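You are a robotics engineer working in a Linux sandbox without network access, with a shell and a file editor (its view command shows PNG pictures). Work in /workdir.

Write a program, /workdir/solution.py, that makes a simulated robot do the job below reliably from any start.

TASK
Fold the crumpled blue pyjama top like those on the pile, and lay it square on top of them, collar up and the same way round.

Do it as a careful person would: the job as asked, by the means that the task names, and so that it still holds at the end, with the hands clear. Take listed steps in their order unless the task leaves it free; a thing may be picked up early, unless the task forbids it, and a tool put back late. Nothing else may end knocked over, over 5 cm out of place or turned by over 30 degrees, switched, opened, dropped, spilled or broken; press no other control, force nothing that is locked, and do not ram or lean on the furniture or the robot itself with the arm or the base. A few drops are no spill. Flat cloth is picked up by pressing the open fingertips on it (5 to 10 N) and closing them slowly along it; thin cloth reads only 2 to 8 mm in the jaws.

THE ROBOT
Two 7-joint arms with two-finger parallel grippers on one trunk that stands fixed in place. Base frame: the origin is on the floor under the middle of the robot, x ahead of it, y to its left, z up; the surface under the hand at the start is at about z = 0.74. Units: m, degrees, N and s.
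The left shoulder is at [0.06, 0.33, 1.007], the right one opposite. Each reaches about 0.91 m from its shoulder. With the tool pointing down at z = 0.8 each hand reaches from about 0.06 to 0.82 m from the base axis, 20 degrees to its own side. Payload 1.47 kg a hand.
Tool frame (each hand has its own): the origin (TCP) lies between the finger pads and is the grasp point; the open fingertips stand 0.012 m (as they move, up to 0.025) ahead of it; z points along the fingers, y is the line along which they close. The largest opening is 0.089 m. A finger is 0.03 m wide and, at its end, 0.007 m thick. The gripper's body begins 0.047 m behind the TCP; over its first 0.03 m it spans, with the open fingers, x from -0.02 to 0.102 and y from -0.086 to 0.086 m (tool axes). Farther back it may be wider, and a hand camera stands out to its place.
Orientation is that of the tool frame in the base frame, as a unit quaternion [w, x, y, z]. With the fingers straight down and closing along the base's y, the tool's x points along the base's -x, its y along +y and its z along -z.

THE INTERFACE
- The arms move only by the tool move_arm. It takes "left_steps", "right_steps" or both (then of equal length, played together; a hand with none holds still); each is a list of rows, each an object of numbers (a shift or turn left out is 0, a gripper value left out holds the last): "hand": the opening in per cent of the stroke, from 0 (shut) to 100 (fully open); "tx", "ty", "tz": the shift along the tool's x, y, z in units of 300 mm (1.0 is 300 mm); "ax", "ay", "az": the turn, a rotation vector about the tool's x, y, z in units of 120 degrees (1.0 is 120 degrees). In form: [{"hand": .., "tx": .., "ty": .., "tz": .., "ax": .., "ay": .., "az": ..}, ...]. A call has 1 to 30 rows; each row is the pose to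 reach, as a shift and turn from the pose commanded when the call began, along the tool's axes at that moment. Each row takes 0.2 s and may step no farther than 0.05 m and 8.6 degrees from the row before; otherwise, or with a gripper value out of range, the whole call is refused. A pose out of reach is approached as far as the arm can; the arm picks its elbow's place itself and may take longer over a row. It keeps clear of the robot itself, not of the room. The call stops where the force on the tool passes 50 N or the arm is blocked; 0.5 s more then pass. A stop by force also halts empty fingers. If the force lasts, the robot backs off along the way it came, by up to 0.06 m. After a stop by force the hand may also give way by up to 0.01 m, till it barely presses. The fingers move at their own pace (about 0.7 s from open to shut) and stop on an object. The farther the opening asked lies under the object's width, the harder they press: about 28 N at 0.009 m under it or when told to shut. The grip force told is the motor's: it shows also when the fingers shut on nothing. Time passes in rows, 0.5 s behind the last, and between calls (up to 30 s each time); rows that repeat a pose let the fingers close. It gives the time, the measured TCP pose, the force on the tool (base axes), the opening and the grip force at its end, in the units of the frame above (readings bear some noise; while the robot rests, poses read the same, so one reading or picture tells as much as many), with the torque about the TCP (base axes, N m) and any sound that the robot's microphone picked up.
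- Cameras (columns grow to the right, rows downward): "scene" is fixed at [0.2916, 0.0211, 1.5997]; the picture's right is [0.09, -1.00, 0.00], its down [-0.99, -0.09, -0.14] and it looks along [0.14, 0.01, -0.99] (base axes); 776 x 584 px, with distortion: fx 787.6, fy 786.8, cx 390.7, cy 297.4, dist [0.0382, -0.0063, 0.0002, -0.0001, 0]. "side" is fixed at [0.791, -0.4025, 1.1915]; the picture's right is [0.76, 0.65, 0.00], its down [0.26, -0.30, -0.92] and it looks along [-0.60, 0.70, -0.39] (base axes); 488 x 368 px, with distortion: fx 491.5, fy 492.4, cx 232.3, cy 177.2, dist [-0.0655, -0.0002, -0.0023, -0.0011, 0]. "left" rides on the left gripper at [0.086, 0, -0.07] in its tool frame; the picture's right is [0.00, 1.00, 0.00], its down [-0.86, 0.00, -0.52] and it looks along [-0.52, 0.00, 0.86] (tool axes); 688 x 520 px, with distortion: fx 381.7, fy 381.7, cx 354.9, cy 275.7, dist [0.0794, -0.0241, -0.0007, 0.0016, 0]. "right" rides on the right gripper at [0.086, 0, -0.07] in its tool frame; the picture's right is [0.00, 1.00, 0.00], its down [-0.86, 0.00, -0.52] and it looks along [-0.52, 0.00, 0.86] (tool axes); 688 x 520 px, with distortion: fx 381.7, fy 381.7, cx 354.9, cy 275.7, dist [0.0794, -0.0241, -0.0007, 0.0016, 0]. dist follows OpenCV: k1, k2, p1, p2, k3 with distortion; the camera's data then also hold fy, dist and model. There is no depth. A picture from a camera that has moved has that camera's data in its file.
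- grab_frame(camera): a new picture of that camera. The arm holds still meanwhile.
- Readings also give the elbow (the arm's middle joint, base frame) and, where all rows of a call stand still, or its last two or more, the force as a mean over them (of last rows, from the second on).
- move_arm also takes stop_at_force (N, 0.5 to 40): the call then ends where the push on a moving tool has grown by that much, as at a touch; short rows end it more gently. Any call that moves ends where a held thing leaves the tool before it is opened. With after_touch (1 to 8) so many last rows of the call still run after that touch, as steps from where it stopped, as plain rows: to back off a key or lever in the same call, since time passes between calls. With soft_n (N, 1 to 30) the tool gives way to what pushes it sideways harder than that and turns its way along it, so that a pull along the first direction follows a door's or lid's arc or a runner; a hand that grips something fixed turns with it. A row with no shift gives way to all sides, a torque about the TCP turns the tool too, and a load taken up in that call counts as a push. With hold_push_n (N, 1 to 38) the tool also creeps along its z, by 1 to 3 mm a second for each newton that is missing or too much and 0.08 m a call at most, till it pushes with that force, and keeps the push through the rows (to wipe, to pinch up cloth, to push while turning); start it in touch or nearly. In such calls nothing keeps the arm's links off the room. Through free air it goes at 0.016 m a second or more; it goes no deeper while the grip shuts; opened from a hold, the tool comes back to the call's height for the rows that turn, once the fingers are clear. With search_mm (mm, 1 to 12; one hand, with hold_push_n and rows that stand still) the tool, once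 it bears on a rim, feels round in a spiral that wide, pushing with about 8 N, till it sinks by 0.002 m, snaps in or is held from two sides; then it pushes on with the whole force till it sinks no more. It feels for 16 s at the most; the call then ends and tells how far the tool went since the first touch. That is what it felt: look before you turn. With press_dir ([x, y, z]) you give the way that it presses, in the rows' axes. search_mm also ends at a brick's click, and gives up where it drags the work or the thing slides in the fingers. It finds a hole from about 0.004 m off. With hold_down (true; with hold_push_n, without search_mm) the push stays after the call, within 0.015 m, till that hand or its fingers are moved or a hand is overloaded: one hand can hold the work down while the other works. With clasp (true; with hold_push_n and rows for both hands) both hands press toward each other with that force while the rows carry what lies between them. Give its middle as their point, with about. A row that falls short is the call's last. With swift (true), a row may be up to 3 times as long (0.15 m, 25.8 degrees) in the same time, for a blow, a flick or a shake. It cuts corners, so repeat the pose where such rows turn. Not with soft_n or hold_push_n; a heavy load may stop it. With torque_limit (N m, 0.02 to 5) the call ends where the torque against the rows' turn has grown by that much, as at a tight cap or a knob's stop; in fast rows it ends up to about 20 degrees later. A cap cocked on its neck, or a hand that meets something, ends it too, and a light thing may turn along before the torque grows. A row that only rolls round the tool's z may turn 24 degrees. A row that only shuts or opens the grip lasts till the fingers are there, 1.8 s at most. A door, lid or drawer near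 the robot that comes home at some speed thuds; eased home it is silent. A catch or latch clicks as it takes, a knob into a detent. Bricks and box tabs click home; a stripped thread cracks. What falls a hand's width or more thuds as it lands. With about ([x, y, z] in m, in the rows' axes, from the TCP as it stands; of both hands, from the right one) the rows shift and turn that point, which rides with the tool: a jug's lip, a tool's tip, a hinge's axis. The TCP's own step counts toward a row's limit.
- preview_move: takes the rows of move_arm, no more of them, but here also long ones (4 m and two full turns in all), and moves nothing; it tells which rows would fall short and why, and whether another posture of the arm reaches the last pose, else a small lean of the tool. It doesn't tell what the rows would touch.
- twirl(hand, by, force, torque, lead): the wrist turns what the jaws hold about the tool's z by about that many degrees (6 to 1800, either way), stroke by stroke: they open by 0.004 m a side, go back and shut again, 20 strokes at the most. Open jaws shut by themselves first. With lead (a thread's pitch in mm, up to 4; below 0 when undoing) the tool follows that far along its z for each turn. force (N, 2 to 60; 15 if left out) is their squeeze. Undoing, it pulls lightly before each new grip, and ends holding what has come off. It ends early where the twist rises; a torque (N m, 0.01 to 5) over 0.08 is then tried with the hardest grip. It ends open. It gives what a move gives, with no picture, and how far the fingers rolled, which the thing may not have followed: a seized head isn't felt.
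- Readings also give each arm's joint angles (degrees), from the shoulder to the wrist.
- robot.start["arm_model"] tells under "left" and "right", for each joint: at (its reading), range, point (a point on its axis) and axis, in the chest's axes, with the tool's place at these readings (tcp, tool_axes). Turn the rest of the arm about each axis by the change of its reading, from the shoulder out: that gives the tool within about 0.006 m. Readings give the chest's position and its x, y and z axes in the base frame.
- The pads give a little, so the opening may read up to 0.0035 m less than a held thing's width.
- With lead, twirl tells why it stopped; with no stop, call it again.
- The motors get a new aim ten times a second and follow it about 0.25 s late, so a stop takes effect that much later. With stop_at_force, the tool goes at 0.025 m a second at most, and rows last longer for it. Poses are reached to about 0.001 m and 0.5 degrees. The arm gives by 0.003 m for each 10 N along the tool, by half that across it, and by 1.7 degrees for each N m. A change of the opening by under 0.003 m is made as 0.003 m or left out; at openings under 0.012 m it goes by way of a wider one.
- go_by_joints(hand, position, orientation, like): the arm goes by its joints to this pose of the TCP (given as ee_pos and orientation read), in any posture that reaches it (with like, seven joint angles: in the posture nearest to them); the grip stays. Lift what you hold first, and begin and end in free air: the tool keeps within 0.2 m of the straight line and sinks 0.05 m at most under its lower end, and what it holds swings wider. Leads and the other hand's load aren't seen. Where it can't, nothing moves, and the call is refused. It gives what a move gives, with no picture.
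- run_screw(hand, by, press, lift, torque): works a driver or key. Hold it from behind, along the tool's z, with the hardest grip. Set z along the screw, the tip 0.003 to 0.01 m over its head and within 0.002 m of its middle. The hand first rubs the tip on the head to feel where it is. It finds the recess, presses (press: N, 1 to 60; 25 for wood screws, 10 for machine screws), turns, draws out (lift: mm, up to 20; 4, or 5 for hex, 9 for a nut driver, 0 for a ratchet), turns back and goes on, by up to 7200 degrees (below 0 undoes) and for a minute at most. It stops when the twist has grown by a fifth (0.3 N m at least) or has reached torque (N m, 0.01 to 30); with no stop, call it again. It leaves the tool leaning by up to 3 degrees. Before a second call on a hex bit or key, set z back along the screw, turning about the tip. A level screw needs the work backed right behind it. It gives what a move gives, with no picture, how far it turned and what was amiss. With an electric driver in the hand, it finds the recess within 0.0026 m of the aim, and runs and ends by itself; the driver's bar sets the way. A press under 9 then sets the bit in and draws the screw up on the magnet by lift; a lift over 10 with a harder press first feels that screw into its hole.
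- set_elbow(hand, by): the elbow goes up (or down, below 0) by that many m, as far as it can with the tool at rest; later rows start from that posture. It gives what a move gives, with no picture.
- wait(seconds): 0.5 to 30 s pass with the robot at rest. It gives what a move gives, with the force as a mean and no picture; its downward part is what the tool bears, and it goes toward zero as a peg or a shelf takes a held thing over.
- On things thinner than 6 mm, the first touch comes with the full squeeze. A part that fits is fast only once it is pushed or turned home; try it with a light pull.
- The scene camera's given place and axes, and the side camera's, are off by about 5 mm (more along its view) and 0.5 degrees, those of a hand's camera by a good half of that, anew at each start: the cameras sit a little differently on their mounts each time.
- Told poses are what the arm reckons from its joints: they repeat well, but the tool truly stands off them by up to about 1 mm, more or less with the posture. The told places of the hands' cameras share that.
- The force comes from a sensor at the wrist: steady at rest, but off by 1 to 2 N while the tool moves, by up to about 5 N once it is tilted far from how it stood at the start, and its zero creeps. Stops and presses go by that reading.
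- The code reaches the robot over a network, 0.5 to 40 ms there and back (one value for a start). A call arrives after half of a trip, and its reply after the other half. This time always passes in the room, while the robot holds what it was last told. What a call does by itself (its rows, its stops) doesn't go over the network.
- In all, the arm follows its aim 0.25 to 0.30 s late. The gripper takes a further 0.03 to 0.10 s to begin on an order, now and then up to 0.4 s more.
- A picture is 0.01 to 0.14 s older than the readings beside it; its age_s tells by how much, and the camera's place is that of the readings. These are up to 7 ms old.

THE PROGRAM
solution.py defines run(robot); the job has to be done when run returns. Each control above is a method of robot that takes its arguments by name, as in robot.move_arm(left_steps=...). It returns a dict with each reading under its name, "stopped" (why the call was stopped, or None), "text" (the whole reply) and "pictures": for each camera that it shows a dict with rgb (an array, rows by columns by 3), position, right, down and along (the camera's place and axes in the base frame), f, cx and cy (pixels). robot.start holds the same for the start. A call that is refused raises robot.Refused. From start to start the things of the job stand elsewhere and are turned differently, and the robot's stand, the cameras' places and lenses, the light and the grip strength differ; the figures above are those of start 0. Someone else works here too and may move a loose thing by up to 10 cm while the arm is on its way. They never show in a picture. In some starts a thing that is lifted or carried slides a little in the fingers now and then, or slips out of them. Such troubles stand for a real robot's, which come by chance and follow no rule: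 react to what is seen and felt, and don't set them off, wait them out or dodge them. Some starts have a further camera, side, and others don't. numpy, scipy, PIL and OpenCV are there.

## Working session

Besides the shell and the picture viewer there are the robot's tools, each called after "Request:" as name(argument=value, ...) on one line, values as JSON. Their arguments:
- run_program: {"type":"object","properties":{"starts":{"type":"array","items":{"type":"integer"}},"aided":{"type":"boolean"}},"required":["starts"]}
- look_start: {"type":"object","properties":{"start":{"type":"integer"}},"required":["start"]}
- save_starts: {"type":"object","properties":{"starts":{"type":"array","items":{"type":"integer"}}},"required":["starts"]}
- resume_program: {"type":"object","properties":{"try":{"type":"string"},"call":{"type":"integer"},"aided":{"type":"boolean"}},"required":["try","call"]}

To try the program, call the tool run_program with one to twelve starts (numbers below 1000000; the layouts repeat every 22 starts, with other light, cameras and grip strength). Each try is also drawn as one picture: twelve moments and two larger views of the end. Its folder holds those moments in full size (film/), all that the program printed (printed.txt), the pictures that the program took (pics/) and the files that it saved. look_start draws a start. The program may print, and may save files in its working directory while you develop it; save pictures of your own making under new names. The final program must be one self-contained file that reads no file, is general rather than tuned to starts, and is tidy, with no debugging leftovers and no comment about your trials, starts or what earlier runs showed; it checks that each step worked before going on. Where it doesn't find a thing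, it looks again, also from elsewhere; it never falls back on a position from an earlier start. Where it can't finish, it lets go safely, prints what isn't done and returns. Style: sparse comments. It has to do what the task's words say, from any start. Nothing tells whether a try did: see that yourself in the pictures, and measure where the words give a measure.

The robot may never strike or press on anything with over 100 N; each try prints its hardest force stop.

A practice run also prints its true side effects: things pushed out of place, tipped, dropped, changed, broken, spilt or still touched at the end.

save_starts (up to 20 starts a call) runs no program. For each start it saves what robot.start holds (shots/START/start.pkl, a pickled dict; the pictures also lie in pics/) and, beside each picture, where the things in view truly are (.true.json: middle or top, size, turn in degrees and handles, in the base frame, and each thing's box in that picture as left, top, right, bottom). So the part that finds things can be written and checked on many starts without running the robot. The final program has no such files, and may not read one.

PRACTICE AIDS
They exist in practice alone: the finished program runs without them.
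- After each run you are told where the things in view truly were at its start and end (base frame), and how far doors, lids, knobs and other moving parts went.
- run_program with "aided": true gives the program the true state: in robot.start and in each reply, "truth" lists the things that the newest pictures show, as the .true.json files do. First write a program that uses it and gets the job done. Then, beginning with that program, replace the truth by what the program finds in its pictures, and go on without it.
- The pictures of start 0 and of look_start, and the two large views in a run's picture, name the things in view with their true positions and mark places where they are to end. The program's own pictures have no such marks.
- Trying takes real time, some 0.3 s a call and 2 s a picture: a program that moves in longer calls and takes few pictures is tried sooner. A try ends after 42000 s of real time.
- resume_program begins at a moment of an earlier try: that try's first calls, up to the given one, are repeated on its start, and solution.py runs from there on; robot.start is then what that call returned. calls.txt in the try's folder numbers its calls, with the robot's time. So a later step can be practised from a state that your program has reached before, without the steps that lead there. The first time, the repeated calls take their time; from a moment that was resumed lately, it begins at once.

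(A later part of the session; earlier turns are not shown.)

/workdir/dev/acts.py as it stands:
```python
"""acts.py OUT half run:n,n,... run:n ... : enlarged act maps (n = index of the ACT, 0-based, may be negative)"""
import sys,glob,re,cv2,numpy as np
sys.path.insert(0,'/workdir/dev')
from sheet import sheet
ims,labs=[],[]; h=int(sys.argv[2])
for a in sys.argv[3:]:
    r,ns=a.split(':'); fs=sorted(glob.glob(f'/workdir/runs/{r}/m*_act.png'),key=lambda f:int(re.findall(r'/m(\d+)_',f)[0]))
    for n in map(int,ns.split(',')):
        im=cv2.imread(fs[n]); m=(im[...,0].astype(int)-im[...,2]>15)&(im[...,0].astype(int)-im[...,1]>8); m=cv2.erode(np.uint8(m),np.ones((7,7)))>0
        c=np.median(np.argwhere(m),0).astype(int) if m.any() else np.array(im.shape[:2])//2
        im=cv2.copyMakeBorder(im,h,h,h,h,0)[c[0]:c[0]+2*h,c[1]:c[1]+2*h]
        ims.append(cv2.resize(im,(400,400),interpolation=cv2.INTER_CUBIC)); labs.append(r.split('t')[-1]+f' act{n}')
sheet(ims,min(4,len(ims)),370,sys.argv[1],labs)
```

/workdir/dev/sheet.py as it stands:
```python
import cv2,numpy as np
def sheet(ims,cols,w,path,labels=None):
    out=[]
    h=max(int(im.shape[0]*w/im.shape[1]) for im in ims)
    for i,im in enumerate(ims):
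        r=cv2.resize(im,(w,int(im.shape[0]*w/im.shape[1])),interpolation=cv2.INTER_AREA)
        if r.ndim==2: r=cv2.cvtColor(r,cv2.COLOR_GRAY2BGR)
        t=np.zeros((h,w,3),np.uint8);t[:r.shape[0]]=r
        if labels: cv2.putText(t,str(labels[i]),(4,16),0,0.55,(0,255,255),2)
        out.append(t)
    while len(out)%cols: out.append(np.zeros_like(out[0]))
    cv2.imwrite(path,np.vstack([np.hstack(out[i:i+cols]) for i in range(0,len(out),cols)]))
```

View /workdir/view/a.png

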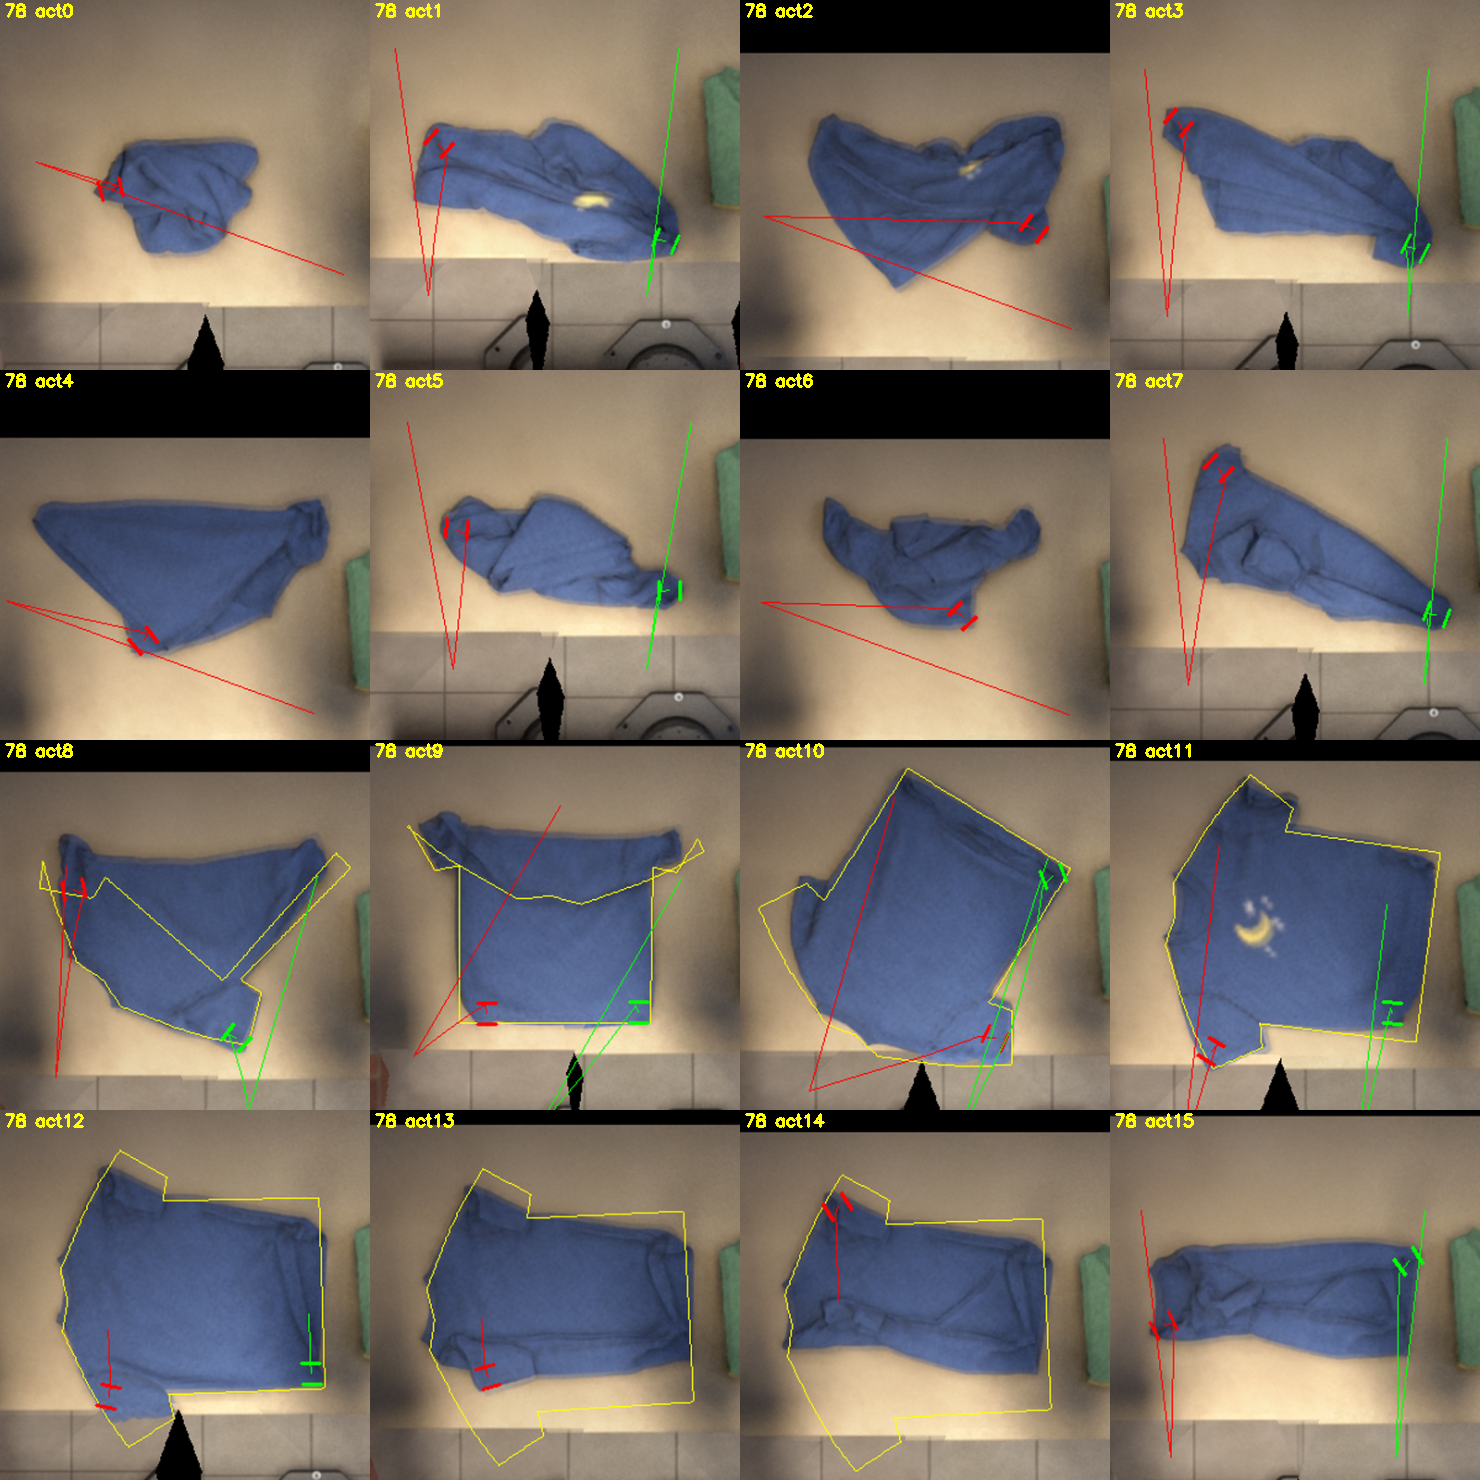

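View /workdir/view/b.png

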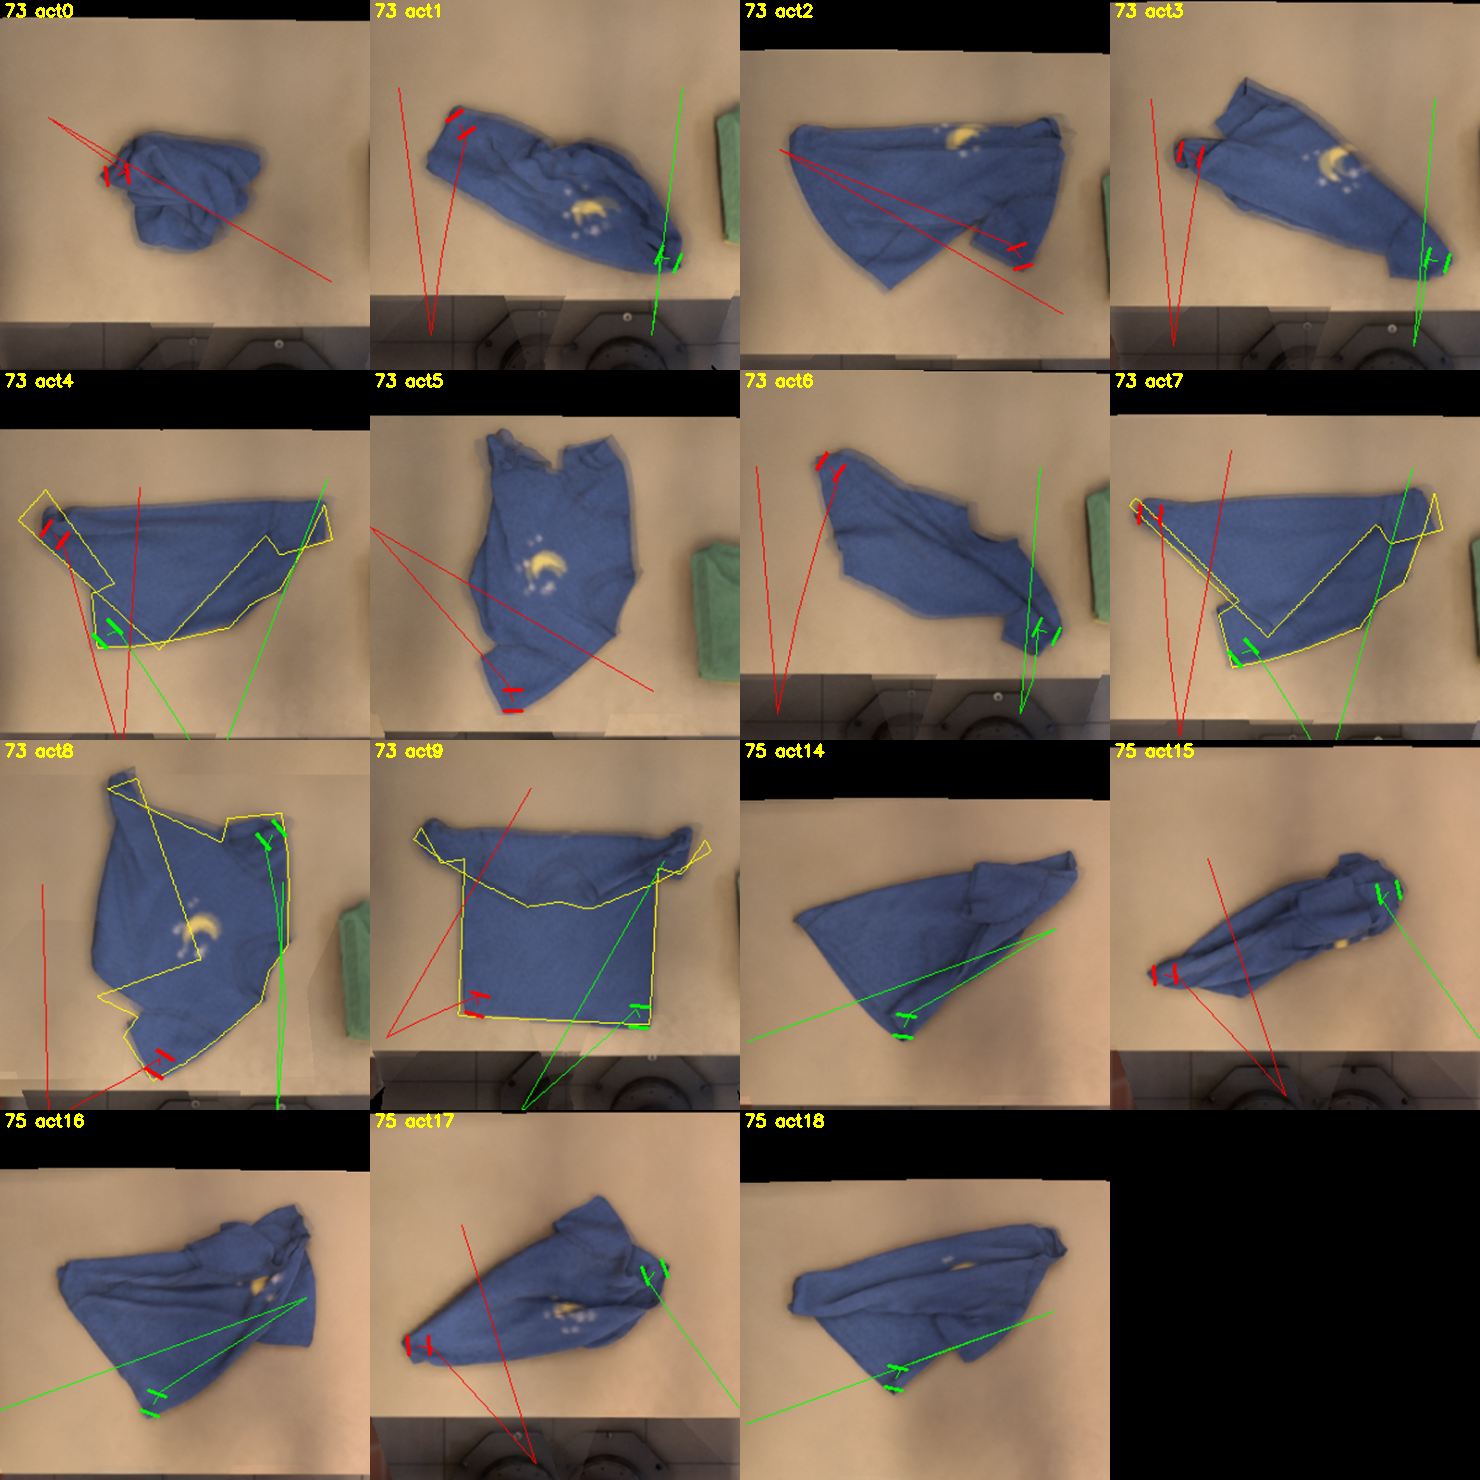

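```bash
cd /workdir; cat > dev/t_tri.py <<'E'
import glob,re,sys,os,cv2,numpy as np
sys.path.insert(0,'/workdir/dev')
from sheet import sheet
out=[]
for r in sorted(glob.glob('/workdir/runs/0*_start*')):
    if not os.path.exists(r+'/log.txt'): continue
    acts=[l for l in open(r+'/log.txt') if l.startswith('ACT')]
    fs=sorted(glob.glob(r+'/m*_act.png'),key=lambda f:int(re.findall(r'/m(\d+)_',f)[0]))
    kinds=[l.split()[3] for l in acts]
    if len(fs)!=len(kinds): continue
    for i in range(1,len(kinds)):
        if kinds[i-1]=='ends' and kinds[i]=='strip':
            out.append(f"{os.path.basename(r)}:{i}")
print(len(out),file=sys.stderr); print(' '.join(out))
E
python dev/t_tri.py > /tmp/tri.txt; cat /tmp/tri.txt; sed -i 's/min(4,len(ims)),370/min(int(__import__("os").environ.get("COLS",4)),len(ims)),int(__import__("os").environ.get("W",370))/' dev/acts.py; COLS=7 W=270 python dev/acts.py view/a.png 150 $(cat /tmp/tri.txt); cat dev/ends.py | head -20
```

```text
007_start0:5 007_start0:9 008_start22:7 008_start29:15 008_start30:9 011_start0:10 011_start12:14 011_start9:2 011_start9:10 015_start15:10 015_start15:16 015_start16:2 015_start16:14 015_start20:2 015_start21:2 015_start21:19 015_start4:2 015_start4:12 016_start12:2 016_start12:8 016_start16:11 016_start16:13 016_start21:2 016_start4:11 017_start45:11 017_start53:2 017_start53:4 017_start53:23 017_start54:2 020_start73:2 020_start75:14 020_start75:16 020_start75:18 020_start78:2 020_start78:4 020_start78:6 020_start78:16
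import sys,glob,cv2;sys.path.insert(0,'/workdir/dev')
from sheet import sheet
ims=[]
for r in sys.argv[1].split(','):
  for d in sorted(glob.glob('/workdir/runs/'+r)):
    im=cv2.imread(d+'/film.png'); h,w=im.shape[:2]
    fs=sorted(f for f in glob.glob(d+'/pics/*.png') if 'left' in f or 'right' in f)
    for f in fs[-2:]:
        t=cv2.imread(f)[0:400,110:580].copy(); cv2.putText(t,d.split('/')[-1],(5,20),0,0.7,(255,255,255),2); ims.append(t)
sheet(ims,int(sys.argv[2]) if len(sys.argv)>2 else 4,int(sys.argv[3]) if len(sys.argv)>3 else 440,'/workdir/view/a.png')37
```

View /workdir/view/a.png

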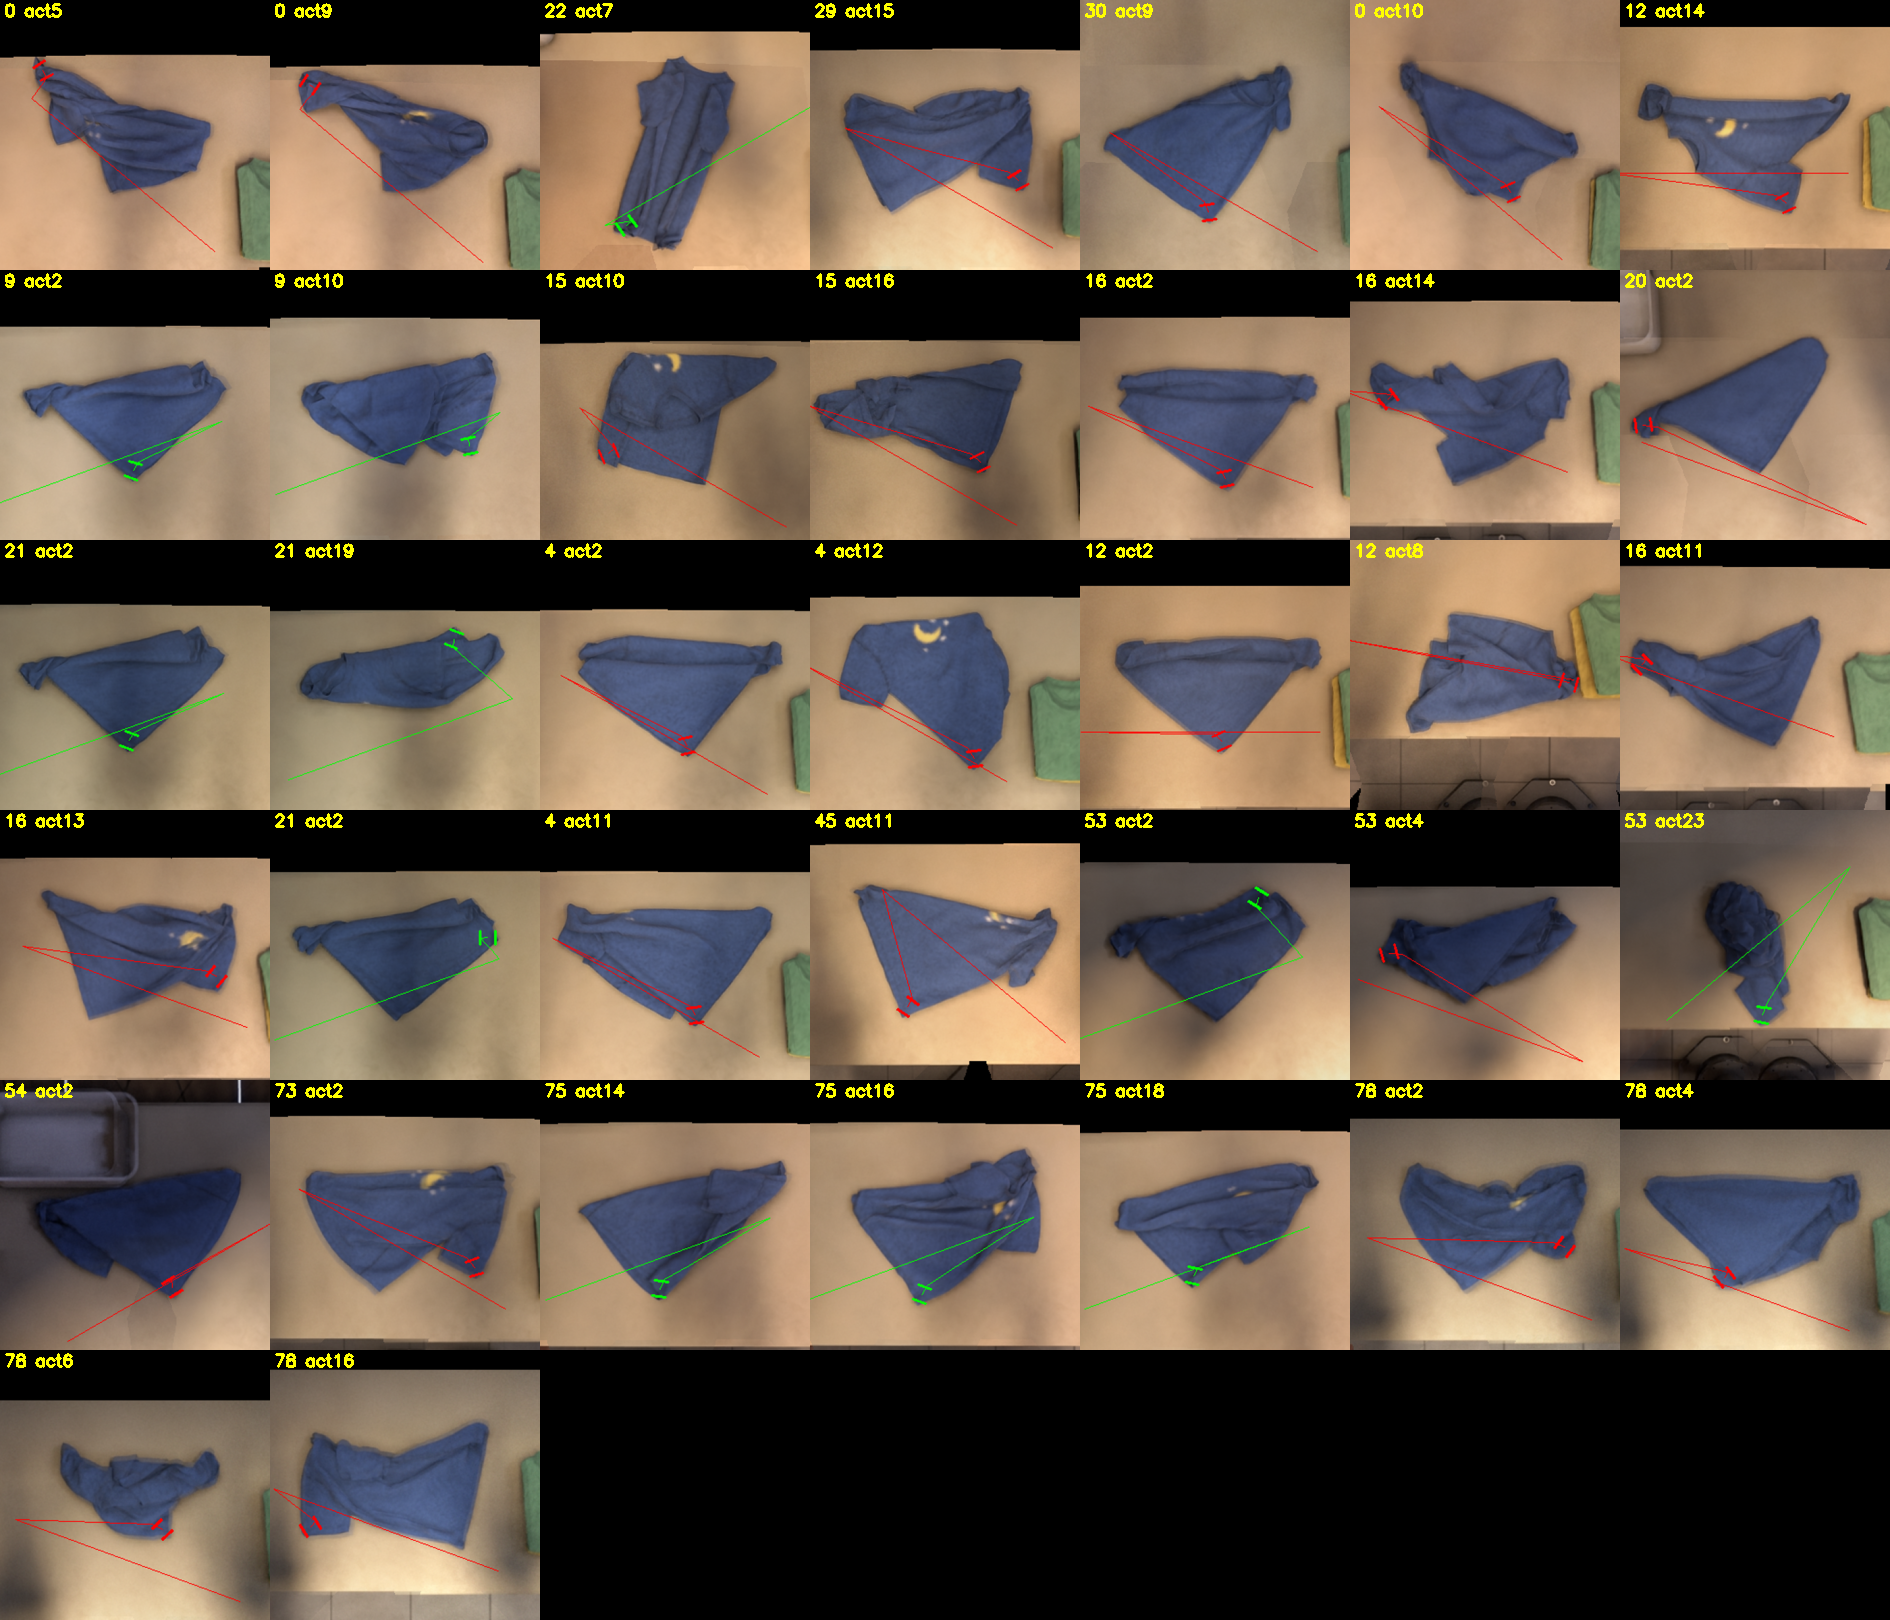

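```bash
cd /workdir; cat src/c_sight.py; cat dev/ed.py; cat dev/plansim.py
```

```text
# ---------------------------------------------------------------- pictures

CELL = 0.002
MAP_X, MAP_Y = np.arange(0.1, 1.15, CELL), np.arange(-1.1, 1.1, CELL)
HAND_CAMERA = np.array([0.086, 0.0, -0.07 - TIP])
CORNER_INSET = 0.021


def to_cells(points):
    """Base x, y -> column, row of the table map."""
    return (np.asarray(points)[..., ::-1] - [MAP_Y[0], MAP_X[0]]) / CELL


def from_cells(cells):
    return (np.asarray(cells, float) * CELL + [MAP_Y[0], MAP_X[0]])[..., ::-1]


def sample(layer, points, order=1):
    cells = to_cells(points)
    return ndimage.map_coordinates(layer, [cells[..., 1], cells[..., 0]], order=order, mode='nearest')


def project(picture, points):
    offset = (points - picture['position']).astype(np.float32)
    depth = np.maximum(offset @ picture['along'].astype(np.float32), 1e-3)
    x, y = (offset @ picture[k].astype(np.float32) / depth for k in ('right', 'down'))
    k1, k2, p1, p2, k3 = map(float, picture.get('dist', np.zeros(5)))
    r2 = np.minimum(x * x + y * y, 2.0)
    gain = 1 + r2 * (k1 + r2 * (k2 + r2 * k3))
    u = picture['cx'] + picture['f'] * (x * gain + 2 * p1 * x * y + p2 * (r2 + 2 * x * x))
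    v = picture['cy'] + picture.get('fy', picture['f']) * (y * gain + p1 * (r2 + 2 * y * y) + 2 * p2 * x * y)
    return u.astype(np.float32), v.astype(np.float32)


def unproject(picture, pixels, z):
    lens = np.array([[picture['f'], 0, picture['cx']], [0, picture.get('fy', picture['f']), picture['cy']], [0, 0, 1]])
    flat = cv2.undistortPoints(np.asarray(pixels, float).reshape(-1, 1, 2), lens,
                               np.asarray(picture.get('dist', np.zeros(5)), float))[:, 0]
    rays = picture['along'] + flat[:, :1] * picture['right'] + flat[:, 1:] * picture['down']
    return (picture['position'] + rays * (z - picture['position'][2]) / rays[:, 2:])[:, :2]


def past_fingers(picture):
    """The pixels of a hand camera's picture that the open fingers leave free."""
    rows, columns = picture['rgb'].shape[:2]
    free = np.zeros((rows, columns), np.uint8)
    free[5:-3, 3:-3] = 1
    for side in (1, -1):
        edge = np.array([[0.32, 0.135], [0.255, 0.33], [0.34, 0.8], [1.2, 0.8], [0.52, 0.135]]) * [side, 1]
        cv2.fillPoly(free, [np.int32(edge * picture['f'] + [picture['cx'], picture['cy']])], 0)
    return free


def blueness(rgb):
    r, g, b = cv2.split(cv2.GaussianBlur(rgb.astype(np.float32), (0, 0), 0.8))
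    return np.minimum((b - 0.8 * r - 0.2 * g - 3) / (b + r + 14) - 0.025, 3 * (b - g) / (b + g + 14))


def greenness(rgb):
    r, g, b = cv2.split(cv2.GaussianBlur(rgb.astype(np.float32), (0, 0), 0.8))
    return 0.75 * (g - np.maximum(r, b) - 2) / (g + 14)


def either_top(rgb):
    return np.maximum(blueness(rgb), greenness(rgb))


def print_warmth(rgb):
    """How warm the colour is where blue cloth lies round it."""
    cloth = cv2.morphologyEx(np.uint8(blueness(rgb) > 0), cv2.MORPH_CLOSE, np.ones((15, 15), np.uint8))
    cloth = cv2.erode(np.uint8(ndimage.binary_fill_holes(cloth)), np.ones((5, 5), np.uint8))
    r, g, b = cv2.split(cv2.GaussianBlur(rgb.astype(np.float32), (0, 0), 0.8))
    return np.where(cloth, (np.minimum(r, 1.2 * g) - b) / (b + r + 14), np.float32(-0.3))


def contrast(rgb):
    soft = np.log(cv2.GaussianBlur(rgb.astype(np.float32), (0, 0), 1.5) + 12)
    return np.hypot(cv2.Sobel(soft, -1, 1, 0), cv2.Sobel(soft, -1, 0, 1)).max(2) / 8


def plain(rgb):
    """One where the picture shows an even surface that isn't blue."""
    return np.float32((contrast(rgb) < 0.011) & (blueness(rgb) < -0.02))


class Map:
    """Hand camera pictures laid on a level plane."""

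    def __init__(self, pictures, z):
        self.pictures = pictures
        plane = np.stack([*np.meshgrid(MAP_X, MAP_Y, indexing='ij'), np.full((len(MAP_X), len(MAP_Y)), z)], -1)
        self.lookups, self.weights = [], []
        for picture in pictures:
            lookup = project(picture, plane)
            steep = (picture['position'][2] - z) / length(plane - picture['position'])
            self.lookups.append(lookup)
            self.weights.append(cv2.remap(past_fingers(picture), *lookup, cv2.INTER_NEAREST) * steep ** 12)
        self.seen = sum(self.weights) > 0

    def layer(self, measure):
        parts = (weight * cv2.remap(measure(picture['rgb']), *lookup, cv2.INTER_LINEAR)
                 for picture, lookup, weight in zip(self.pictures, self.lookups, self.weights))
        return sum(parts) / (sum(self.weights) + 1e-12)

    def patch(self, measure, table, brink):
        """The patch round the place on the table that has most of a colour, which the light may share."""
        beyond = (MAP_X > brink)[:, None]
        strength = ndimage.uniform_filter(np.where(table & beyond & self.seen, self.layer(measure), -0.1), 25)
        least = 0.3 * max(0.0, strength.max() - 0.14)
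        mask = beyond & (self.layer(lambda rgb: np.clip(measure(rgb) - least, -0.1, 0.1)) > 0)
        labels = ndimage.label(grown(grown(grown(mask, -0.002), 0.006), -0.004))[0]
        return ndimage.binary_fill_holes((labels == labels.flat[np.argmax(strength)]) & (labels > 0))


def grown(mask, by):
    """The mask widened by so many metres, or shrunk if below zero."""
    size = 2 * round(abs(by) / CELL) + 1
    disc = cv2.getStructuringElement(cv2.MORPH_ELLIPSE, (size, size))
    return (cv2.dilate if by > 0 else cv2.erode)(mask.astype(np.uint8), disc) > 0


def largest(mask):
    labels, count = ndimage.label(mask)
    return labels == 1 + np.argmax(np.bincount(labels.ravel())[1:]) if count else mask


def resample(loop, spacing):
    loop = np.vstack([loop, loop[:1]])
    run = np.r_[0, np.cumsum(length(np.diff(loop, axis=0)))]
    marks = np.arange(0, run[-1], spacing)
    return np.c_[np.interp(marks, run, loop[:, 0]), np.interp(marks, run, loop[:, 1])]


def signed_distance(mask):
    mask = mask.astype(np.uint8)
    outside, inside = (cv2.distanceTransform(m, cv2.DIST_L2, 5) for m in (1 - mask, mask))
    return np.where(mask, 0.5 - inside, outside - 0.5) * CELL


class Blob:
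    """A silhouette on the map; cloth that hangs over the table's brink is not part of it."""

    def __init__(self, mask, brink):
        self.mask, self.brink = mask, brink
        self.motif = None
        self.area = mask.sum() * CELL ** 2
        self.centre = from_cells(np.argwhere(mask).mean(0)[::-1])
        self.distance = signed_distance(mask)
        contour = max(cv2.findContours(mask.astype(np.uint8), cv2.RETR_EXTERNAL, cv2.CHAIN_APPROX_NONE)[0], key=len)
        smooth = ndimage.gaussian_filter1d(from_cells(contour[:, 0]), 1.0, axis=0, mode='wrap')
        self.outline = resample(smooth, 0.003)

    def with_motif(self, warm):
        """The silhouette with the light print of the top's front in it, if that shows."""
        inside = self.distance < -0.005
        light = warm > np.median(warm[inside]) + 0.13
        if (light & inside).sum() * CELL ** 2 < 6e-5:
            return self
        notch = grown(grown(self.mask, 0.04), -0.04) & grown(light & inside, 0.045)
        whole = Blob(self.mask | notch, self.brink)
        whole.motif = from_cells(np.median(np.argwhere(light & (whole.distance < -0.005)), 0)[::-1])
        return whole

    def tips(self, arm=9):
        """Convex corners of the outline as (point, inward direction, angle), sharpest first."""
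        before, after = (unit(np.roll(self.outline, k, 0) - self.outline) for k in (arm, -arm))
        inward = unit(before + after)
        angle = np.degrees(np.arccos(np.clip((before * after).sum(1), -1, 1)))
        angle[sample(self.distance, self.outline + 0.008 * inward) > 0] = 180
        sharpest = (angle == ndimage.minimum_filter1d(angle, 13, mode='wrap')) & (angle < 145)
        return sorted(((self.outline[i], inward[i], angle[i]) for i in np.flatnonzero(sharpest)), key=lambda t: t[2])

    def ends(self):
        """The two points of the outline that lie farthest apart."""
        apart = length(self.outline[:, None] - self.outline)
        return self.outline[list(np.unravel_index(np.argmax(apart), apart.shape))]

    def inward(self, point, reach=0.05):
        cloth = from_cells(np.argwhere(self.mask)[:, ::-1])
        return unit(cloth[length(cloth - point) < reach].mean(0) - point)

    def corner(self, guess, inward, within):
        """The outermost point of the outline near a guess."""
        away = length(self.outline - guess)
        near = away < max(within, away.min() + 0.015)
        return self.outline[near][np.argmin((self.outline[near] - guess) @ inward + 0.25 * away[near])]

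    def edge(self, origin, outward, span):
        """The straight line along the outline's side beyond a stretch through the origin: middle and normal."""
        along = across(outward)
        marks = np.linspace(-span / 2, span / 2, 25)
        rays = origin + marks[:, None, None] * along + np.arange(0, 0.35, 0.001)[:, None] * outward
        inside = sample(self.distance, rays) < 0
        reach = (inside * np.arange(inside.shape[1])).max(1) * 0.001
        slope, middle = stats.theilslopes(reach, marks, method='joint')[:2]
        return origin + middle * outward, unit(outward - slope * along)


class Box:
    """The rectangle of a folded top; its axis points to the collar, and its grips lie at the other end's corners."""

    def __init__(self, blob, axis):
        self.blob, self.centre = blob, blob.centre
        for _ in range(2):
            (left, left_way), (right, right_way) = (blob.edge(self.centre, s * across(axis), 0.12) for s in (1, -1))
            axis = unit(across(right_way - left_way))
            self.centre = (left + right) / 2
        self.axis, self.width = axis, (left - right) @ across(axis)
        along = (blob.outline - self.centre) @ axis
        foot = (blob.edge(self.centre, -axis, 0.12)[0] - self.centre) @ axis
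        self.length = along.max() - foot
        self.centre = self.centre + axis * (along.max() + foot) / 2
        self.fill = blob.area / (self.width * self.length)
        self.spill = (abs(self.own(blob.outline)) - [self.length / 2, self.width / 2]).max()
        sideways = np.outer([1, -1], across(axis))
        inside = [blob.edge(self.place(0.04 - self.length / 2), out, 0.03)[0] - CORNER_INSET * out for out in sideways]
        self.grips = self.own(np.array([blob.edge(point, -axis, 0.02)[0] for point in inside]))

    def own(self, points):
        return turned(points - self.centre, -heading(self.axis))

    def place(self, along, aside=0.0):
        return self.centre + along * self.axis + aside * across(self.axis)

    def moved(self, centre, axis):
        box = copy.copy(self)
        box.centre, box.axis = centre, axis
        return box

    def corners(self):
        return np.array([self.place(a * self.length, b * self.width) for a in (0.5, -0.5) for b in (0.5, -0.5)])


def collar_way(blob):
    """The way to a folded top's collar: the end of its long axis that has the emptier corners."""
    corners = cv2.boxPoints(cv2.minAreaRect(blob.outline.astype(np.float32)))
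    axis = unit(max(np.diff(corners[:3], axis=0), key=length))
    empty = sample(blob.distance, corners) * np.sign((corners - blob.centre) @ axis)
    return axis * np.sign(empty.sum())

def sub(f, a, b):
    s=open('/workdir/src/'+f).read(); assert s.count(a)==1,(f,a,s.count(a)); open('/workdir/src/'+f,'w').write(s.replace(a,b))
def between(f, a, b, new):
    s=open('/workdir/src/'+f).read(); i=s.index(a); j=s.index(b,i) if b else len(s); open('/workdir/src/'+f,'w').write(s[:i]+new+s[j:])
"""Planner-only run: ideal outcomes of each hold, exact plans for every step."""
import sys,pickle,time,json,os
os.environ['OMP_NUM_THREADS']='1';os.environ['OPENBLAS_NUM_THREADS']='1'
sys.path.insert(0,'/tmp')
from lib import *
cv2.setNumThreads(1)
PILES=[(.45,-.315),(.55,-.065),(.5,-.365),(.4,-.365),(.55,-.315),(.55,-.265),(.5,-.365),(.6,-.215),(.5,-.365),(.6,-.665),(.4,-.365),(.6,-.065),(.7,-.115),(.4,-.365),(.6,-.115),(.55,-.415),(.6,-.365),(.55,-.315),(.55,-.315),(.5,-.265),(.45,-.515),(.55,-.615)]
X,Y=np.meshgrid(MAP_X,MAP_Y,indexing='ij'); P=np.stack([X,Y],-1)
class R:
    start=pickle.load(open('/workdir/shots/0/start.pkl','rb'))
def poly(p):
    m=np.zeros(X.shape,np.uint8); cv2.fillPoly(m,[np.int32(np.round(to_cells(p)*16))],1,shift=4); return m>0
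def make(k):
    job=Job(R); b=job.bench; px,py=PILES[k]; AW=float(os.environ.get("AW",0))
    b.edge=px-0.197; b.pile_height=0.781; b.sides=(py-0.275,min(py+1.025,0.8))
    b.surface=(X<b.edge+0.7)&(Y>b.sides[0])&(Y<b.sides[1])&~((X>b.edge+0.5)&(Y>py+0.68))|(X<b.edge+0.02)
    b.roomy=signed_distance(b.surface)
    for h,s in zip(HANDS,b.sides[::-1]): job.arms.elbow_room[h]=max(ELBOW_ROOM,SIDE[h]*(s-job.arms.shoulder[h][1]))
    m=(abs(X-px)<0.106)&(abs(Y-py+AW)<0.087); b.note_pile(m); b.pile=Box(Blob(m,b.edge),way(0)); b.pile_shift=job.stacker.needed_shift()
    return job
def blob_of(job,c,t,front,kind,tuck=0.045):
    own=turned(P-c,-t); d=pattern_distance(own)<0
    if kind=='C': d=(d|(pattern_distance(mirrored(own,way(90),0.1))<0))&(own[...,1]<0.1)
    if kind=='H': d&=abs(own[...,0])+0.15*(own[...,1]-0.113)<0.241-tuck
    b=Blob(d&(X>job.bench.edge),job.bench.edge)
    if front and kind!='C': b.motif=c+turned(MOTIF,t)
    return b
def pose_after(job,plan,hang,c0):
    t=[heading(plan.onward)-heading(h.upward) for h in (hang,hang.flipped())]
    return t
def r(v): return np.round(v,2).tolist()
def folds(job,c,t,say):
    b=blob_of(job,c,t,False,'S'); fit=Fit.flat(b); hw=(job.bench.fold_size()[1]+TAPER)/2; out=[]
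    for side in (1,-1):
        origin,upper=fit.place(np.c_[side*hw,[HEM_LINE,COLLAR_LINE]]); normal=-side*across(unit(upper-origin))
        spots=job.folder.flap_spots(fit,origin,normal,0.02); p=job.hands.plan_fold(spots,origin+SIDE_BULGE*normal,normal,0.015)
        out.append(f's{p.cost:.0f}' if p and p.cost<10 else 'side ONE '+str([q and round(q.cost,1) for q in (job.hands.plan_fold([s],origin,normal,0.015) for s in spots)]))
    ax=way(fit.turn+90); crease=fit.place([0,-0.002]); p=job.folder.plan_half(fit.place([0,HEM_LINE]),ax,0.161,crease)
    if not p: return out+['NO HALF']
    k=p.keys['left']; pull=(k[0][:2]-k[1][:2])@ax if len(k)==7 else 0
    off=lambda p: max(abs(wrap(q[3]-heading(ax)-90,180)) for q in p.poses.values())
    out.append(f'half {p.cost:.0f}/{off(p):.0f} pull {pull:.2f}')
    m=crease-pull*ax; bl=Blob(poly([m+a*ax+s*across(ax) for a,s in ((-0.007,0.09),(0.217,0.09),(0.217,-0.09),(-0.007,-0.09))]),job.bench.edge)
    bx=Box(bl,ax); B=job.bench
    if B.pile_shift and B.lane_strain(bx.corners())<3:
        out.append(f'fetch {B.pile_shift:.2f}'); B.note_pile(np.roll(B.pile_mask,round(B.pile_shift/CELL),1)); B.pile=Box(Blob(B.pile_mask,B.edge),way(0)); B.pile_shift=job.stacker.needed_shift()
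    try: q=job.stacker.next_step(bx); out.append(f"{'carry' if length(q.centre-B.pile.centre)<0.03 else 'TURN'} {q.cost:.0f}/{off(q):.0f}")
    except Trouble: out.append('NO CARRY')
    return out
def run(k,front,noise=0.0,seed=0,say=print):
    rng=np.random.default_rng(seed); job=make(k); sp=job.spreader; b=job.bench; o=Outlook(job.arms,b,job.hands)
    c=b.workplace; strip=Blob(poly(c+turned(STRIP,60)),b.edge); p=sp.plan_pair(o,strip,strip.ends())
    t=heading(p.onward)-90; c=np.mean([e[:2] for e in p.ends.values()],0)-0.1*p.onward; kind='C'; txt=[f'L{k} f{front} C{r(c)}@{t+90:.0f}']
    job.hands.released=[e[:2] for e in p.ends.values()]
    for n in range(8):
        c=c+rng.normal(0,0.012*noise,2); t+=rng.normal(0,3*noise)
        names,p=sp.next_move(blob_of(job,c,t,front,kind),job.folder.foldable); sp.moves.append(names)
        if names=='fold': say(' '.join(txt),'|',*folds(job,c,t,say),flush=True); return
        if names not in HOLDS: txt.append('UNTANGLE'); break
        own={h:turned(s.point-c,-t) for h,s in p.spots.items()}; e={h:v[:2] for h,v in p.ends.items()}
        up=HOLDS[names].upward; flip=np.sign(across(up)@(own['left']-own['right']))!=np.sign(across(p.onward)@(e['left']-e['right']))
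        m=np.array([-1 if flip else 1,1]); t=heading(p.onward)-heading(up*m); c=(e['left']+e['right'])/2-turned(held_points(names).mean(0)*m,t)
        front^=int(flip); kind='H' if names==HEM else 'C' if names==CUFFS else 'S'; job.hands.released=list(e.values())
        txt.append(f"-{p.cost:.0f}-> {kind}{'fu' if front else 'dn'}{r(c)}@{wrap(t+90):.0f}")
    say(' '.join(txt),'| FAILED',flush=True)
WHY=collections.Counter()
def explain():
    inner=Hands.plan_move; feas=Hands.feasible
    def fe(self,poses,keys):
        ok=feas(self,poses,keys)
        if not ok:
            over={h:shifted(p,z=0.11) for h,p in poses.items()}; rows=self.arms.trace({h:[p,*keys[h]] for h,p in poses.items()},over); n=len(next(iter(rows.values())))
            for h,p in rows.items():
                sp,mg,_=self.arms.extension(h,p); yaw=abs(p[:,3]-self.arms.bearing(h,p))
                for name,bad in (('span',sp>=0.638),('cramp',mg<=0),('yaw',yaw>=YAW_RANGE)):
                    if bad.any(): WHY[f'{h[0]} {name} z{p[bad][0,2]:.1f}']+=1
                if not self.over_pile(p): WHY[h[0]+' pile']+=1
            idle={h:self.arms.parked(h) for h in HANDS if h not in poses}
            if self.arms.clearance({**idle,**rows})<=0.012:
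                i=int(np.argmin([self.arms.clearance({**idle,**{h:p[i:i+1] for h,p in rows.items()}}) for i in range(n)])); WHY[f'clash {i/n:.1f}']+=1
        return ok
    def pm(self,spots,places,turn,drag,depths,*a):
        WHY.clear(); p=inner(self,spots,places,turn,drag,depths,*a)
        if WHY or p: print('     try',{h[0]:(r(s.point),r(places[h])) for h,s in spots.items()},f'turn {turn:.0f} drag {heading(drag):.0f}',p and round(float(p.cost),1),dict(WHY))
        return p
    Hands.plan_move=pm; Hands.feasible=fe
    ph=Spreader.plan_hold
    def hold(self,o,fit,names):
        p=ph(self,o,fit,names); print('  hold',names,p and round(float(p.cost),1)); return p
    Spreader.plan_hold=hold
if __name__=='__main__':
    if os.environ.get('WHY'): explain()
    for k in map(int,sys.argv[1].split(',')):
        for front in (0,1): run(k,front,float(sys.argv[2]) if len(sys.argv)>2 else 0,int(sys.argv[3]) if len(sys.argv)>3 else 0)
```

```bash
cd /workdir; python dev/ends.py 020_start73,020_start76,020_start77,020_start82 4 440
```

```text
(no output)
```

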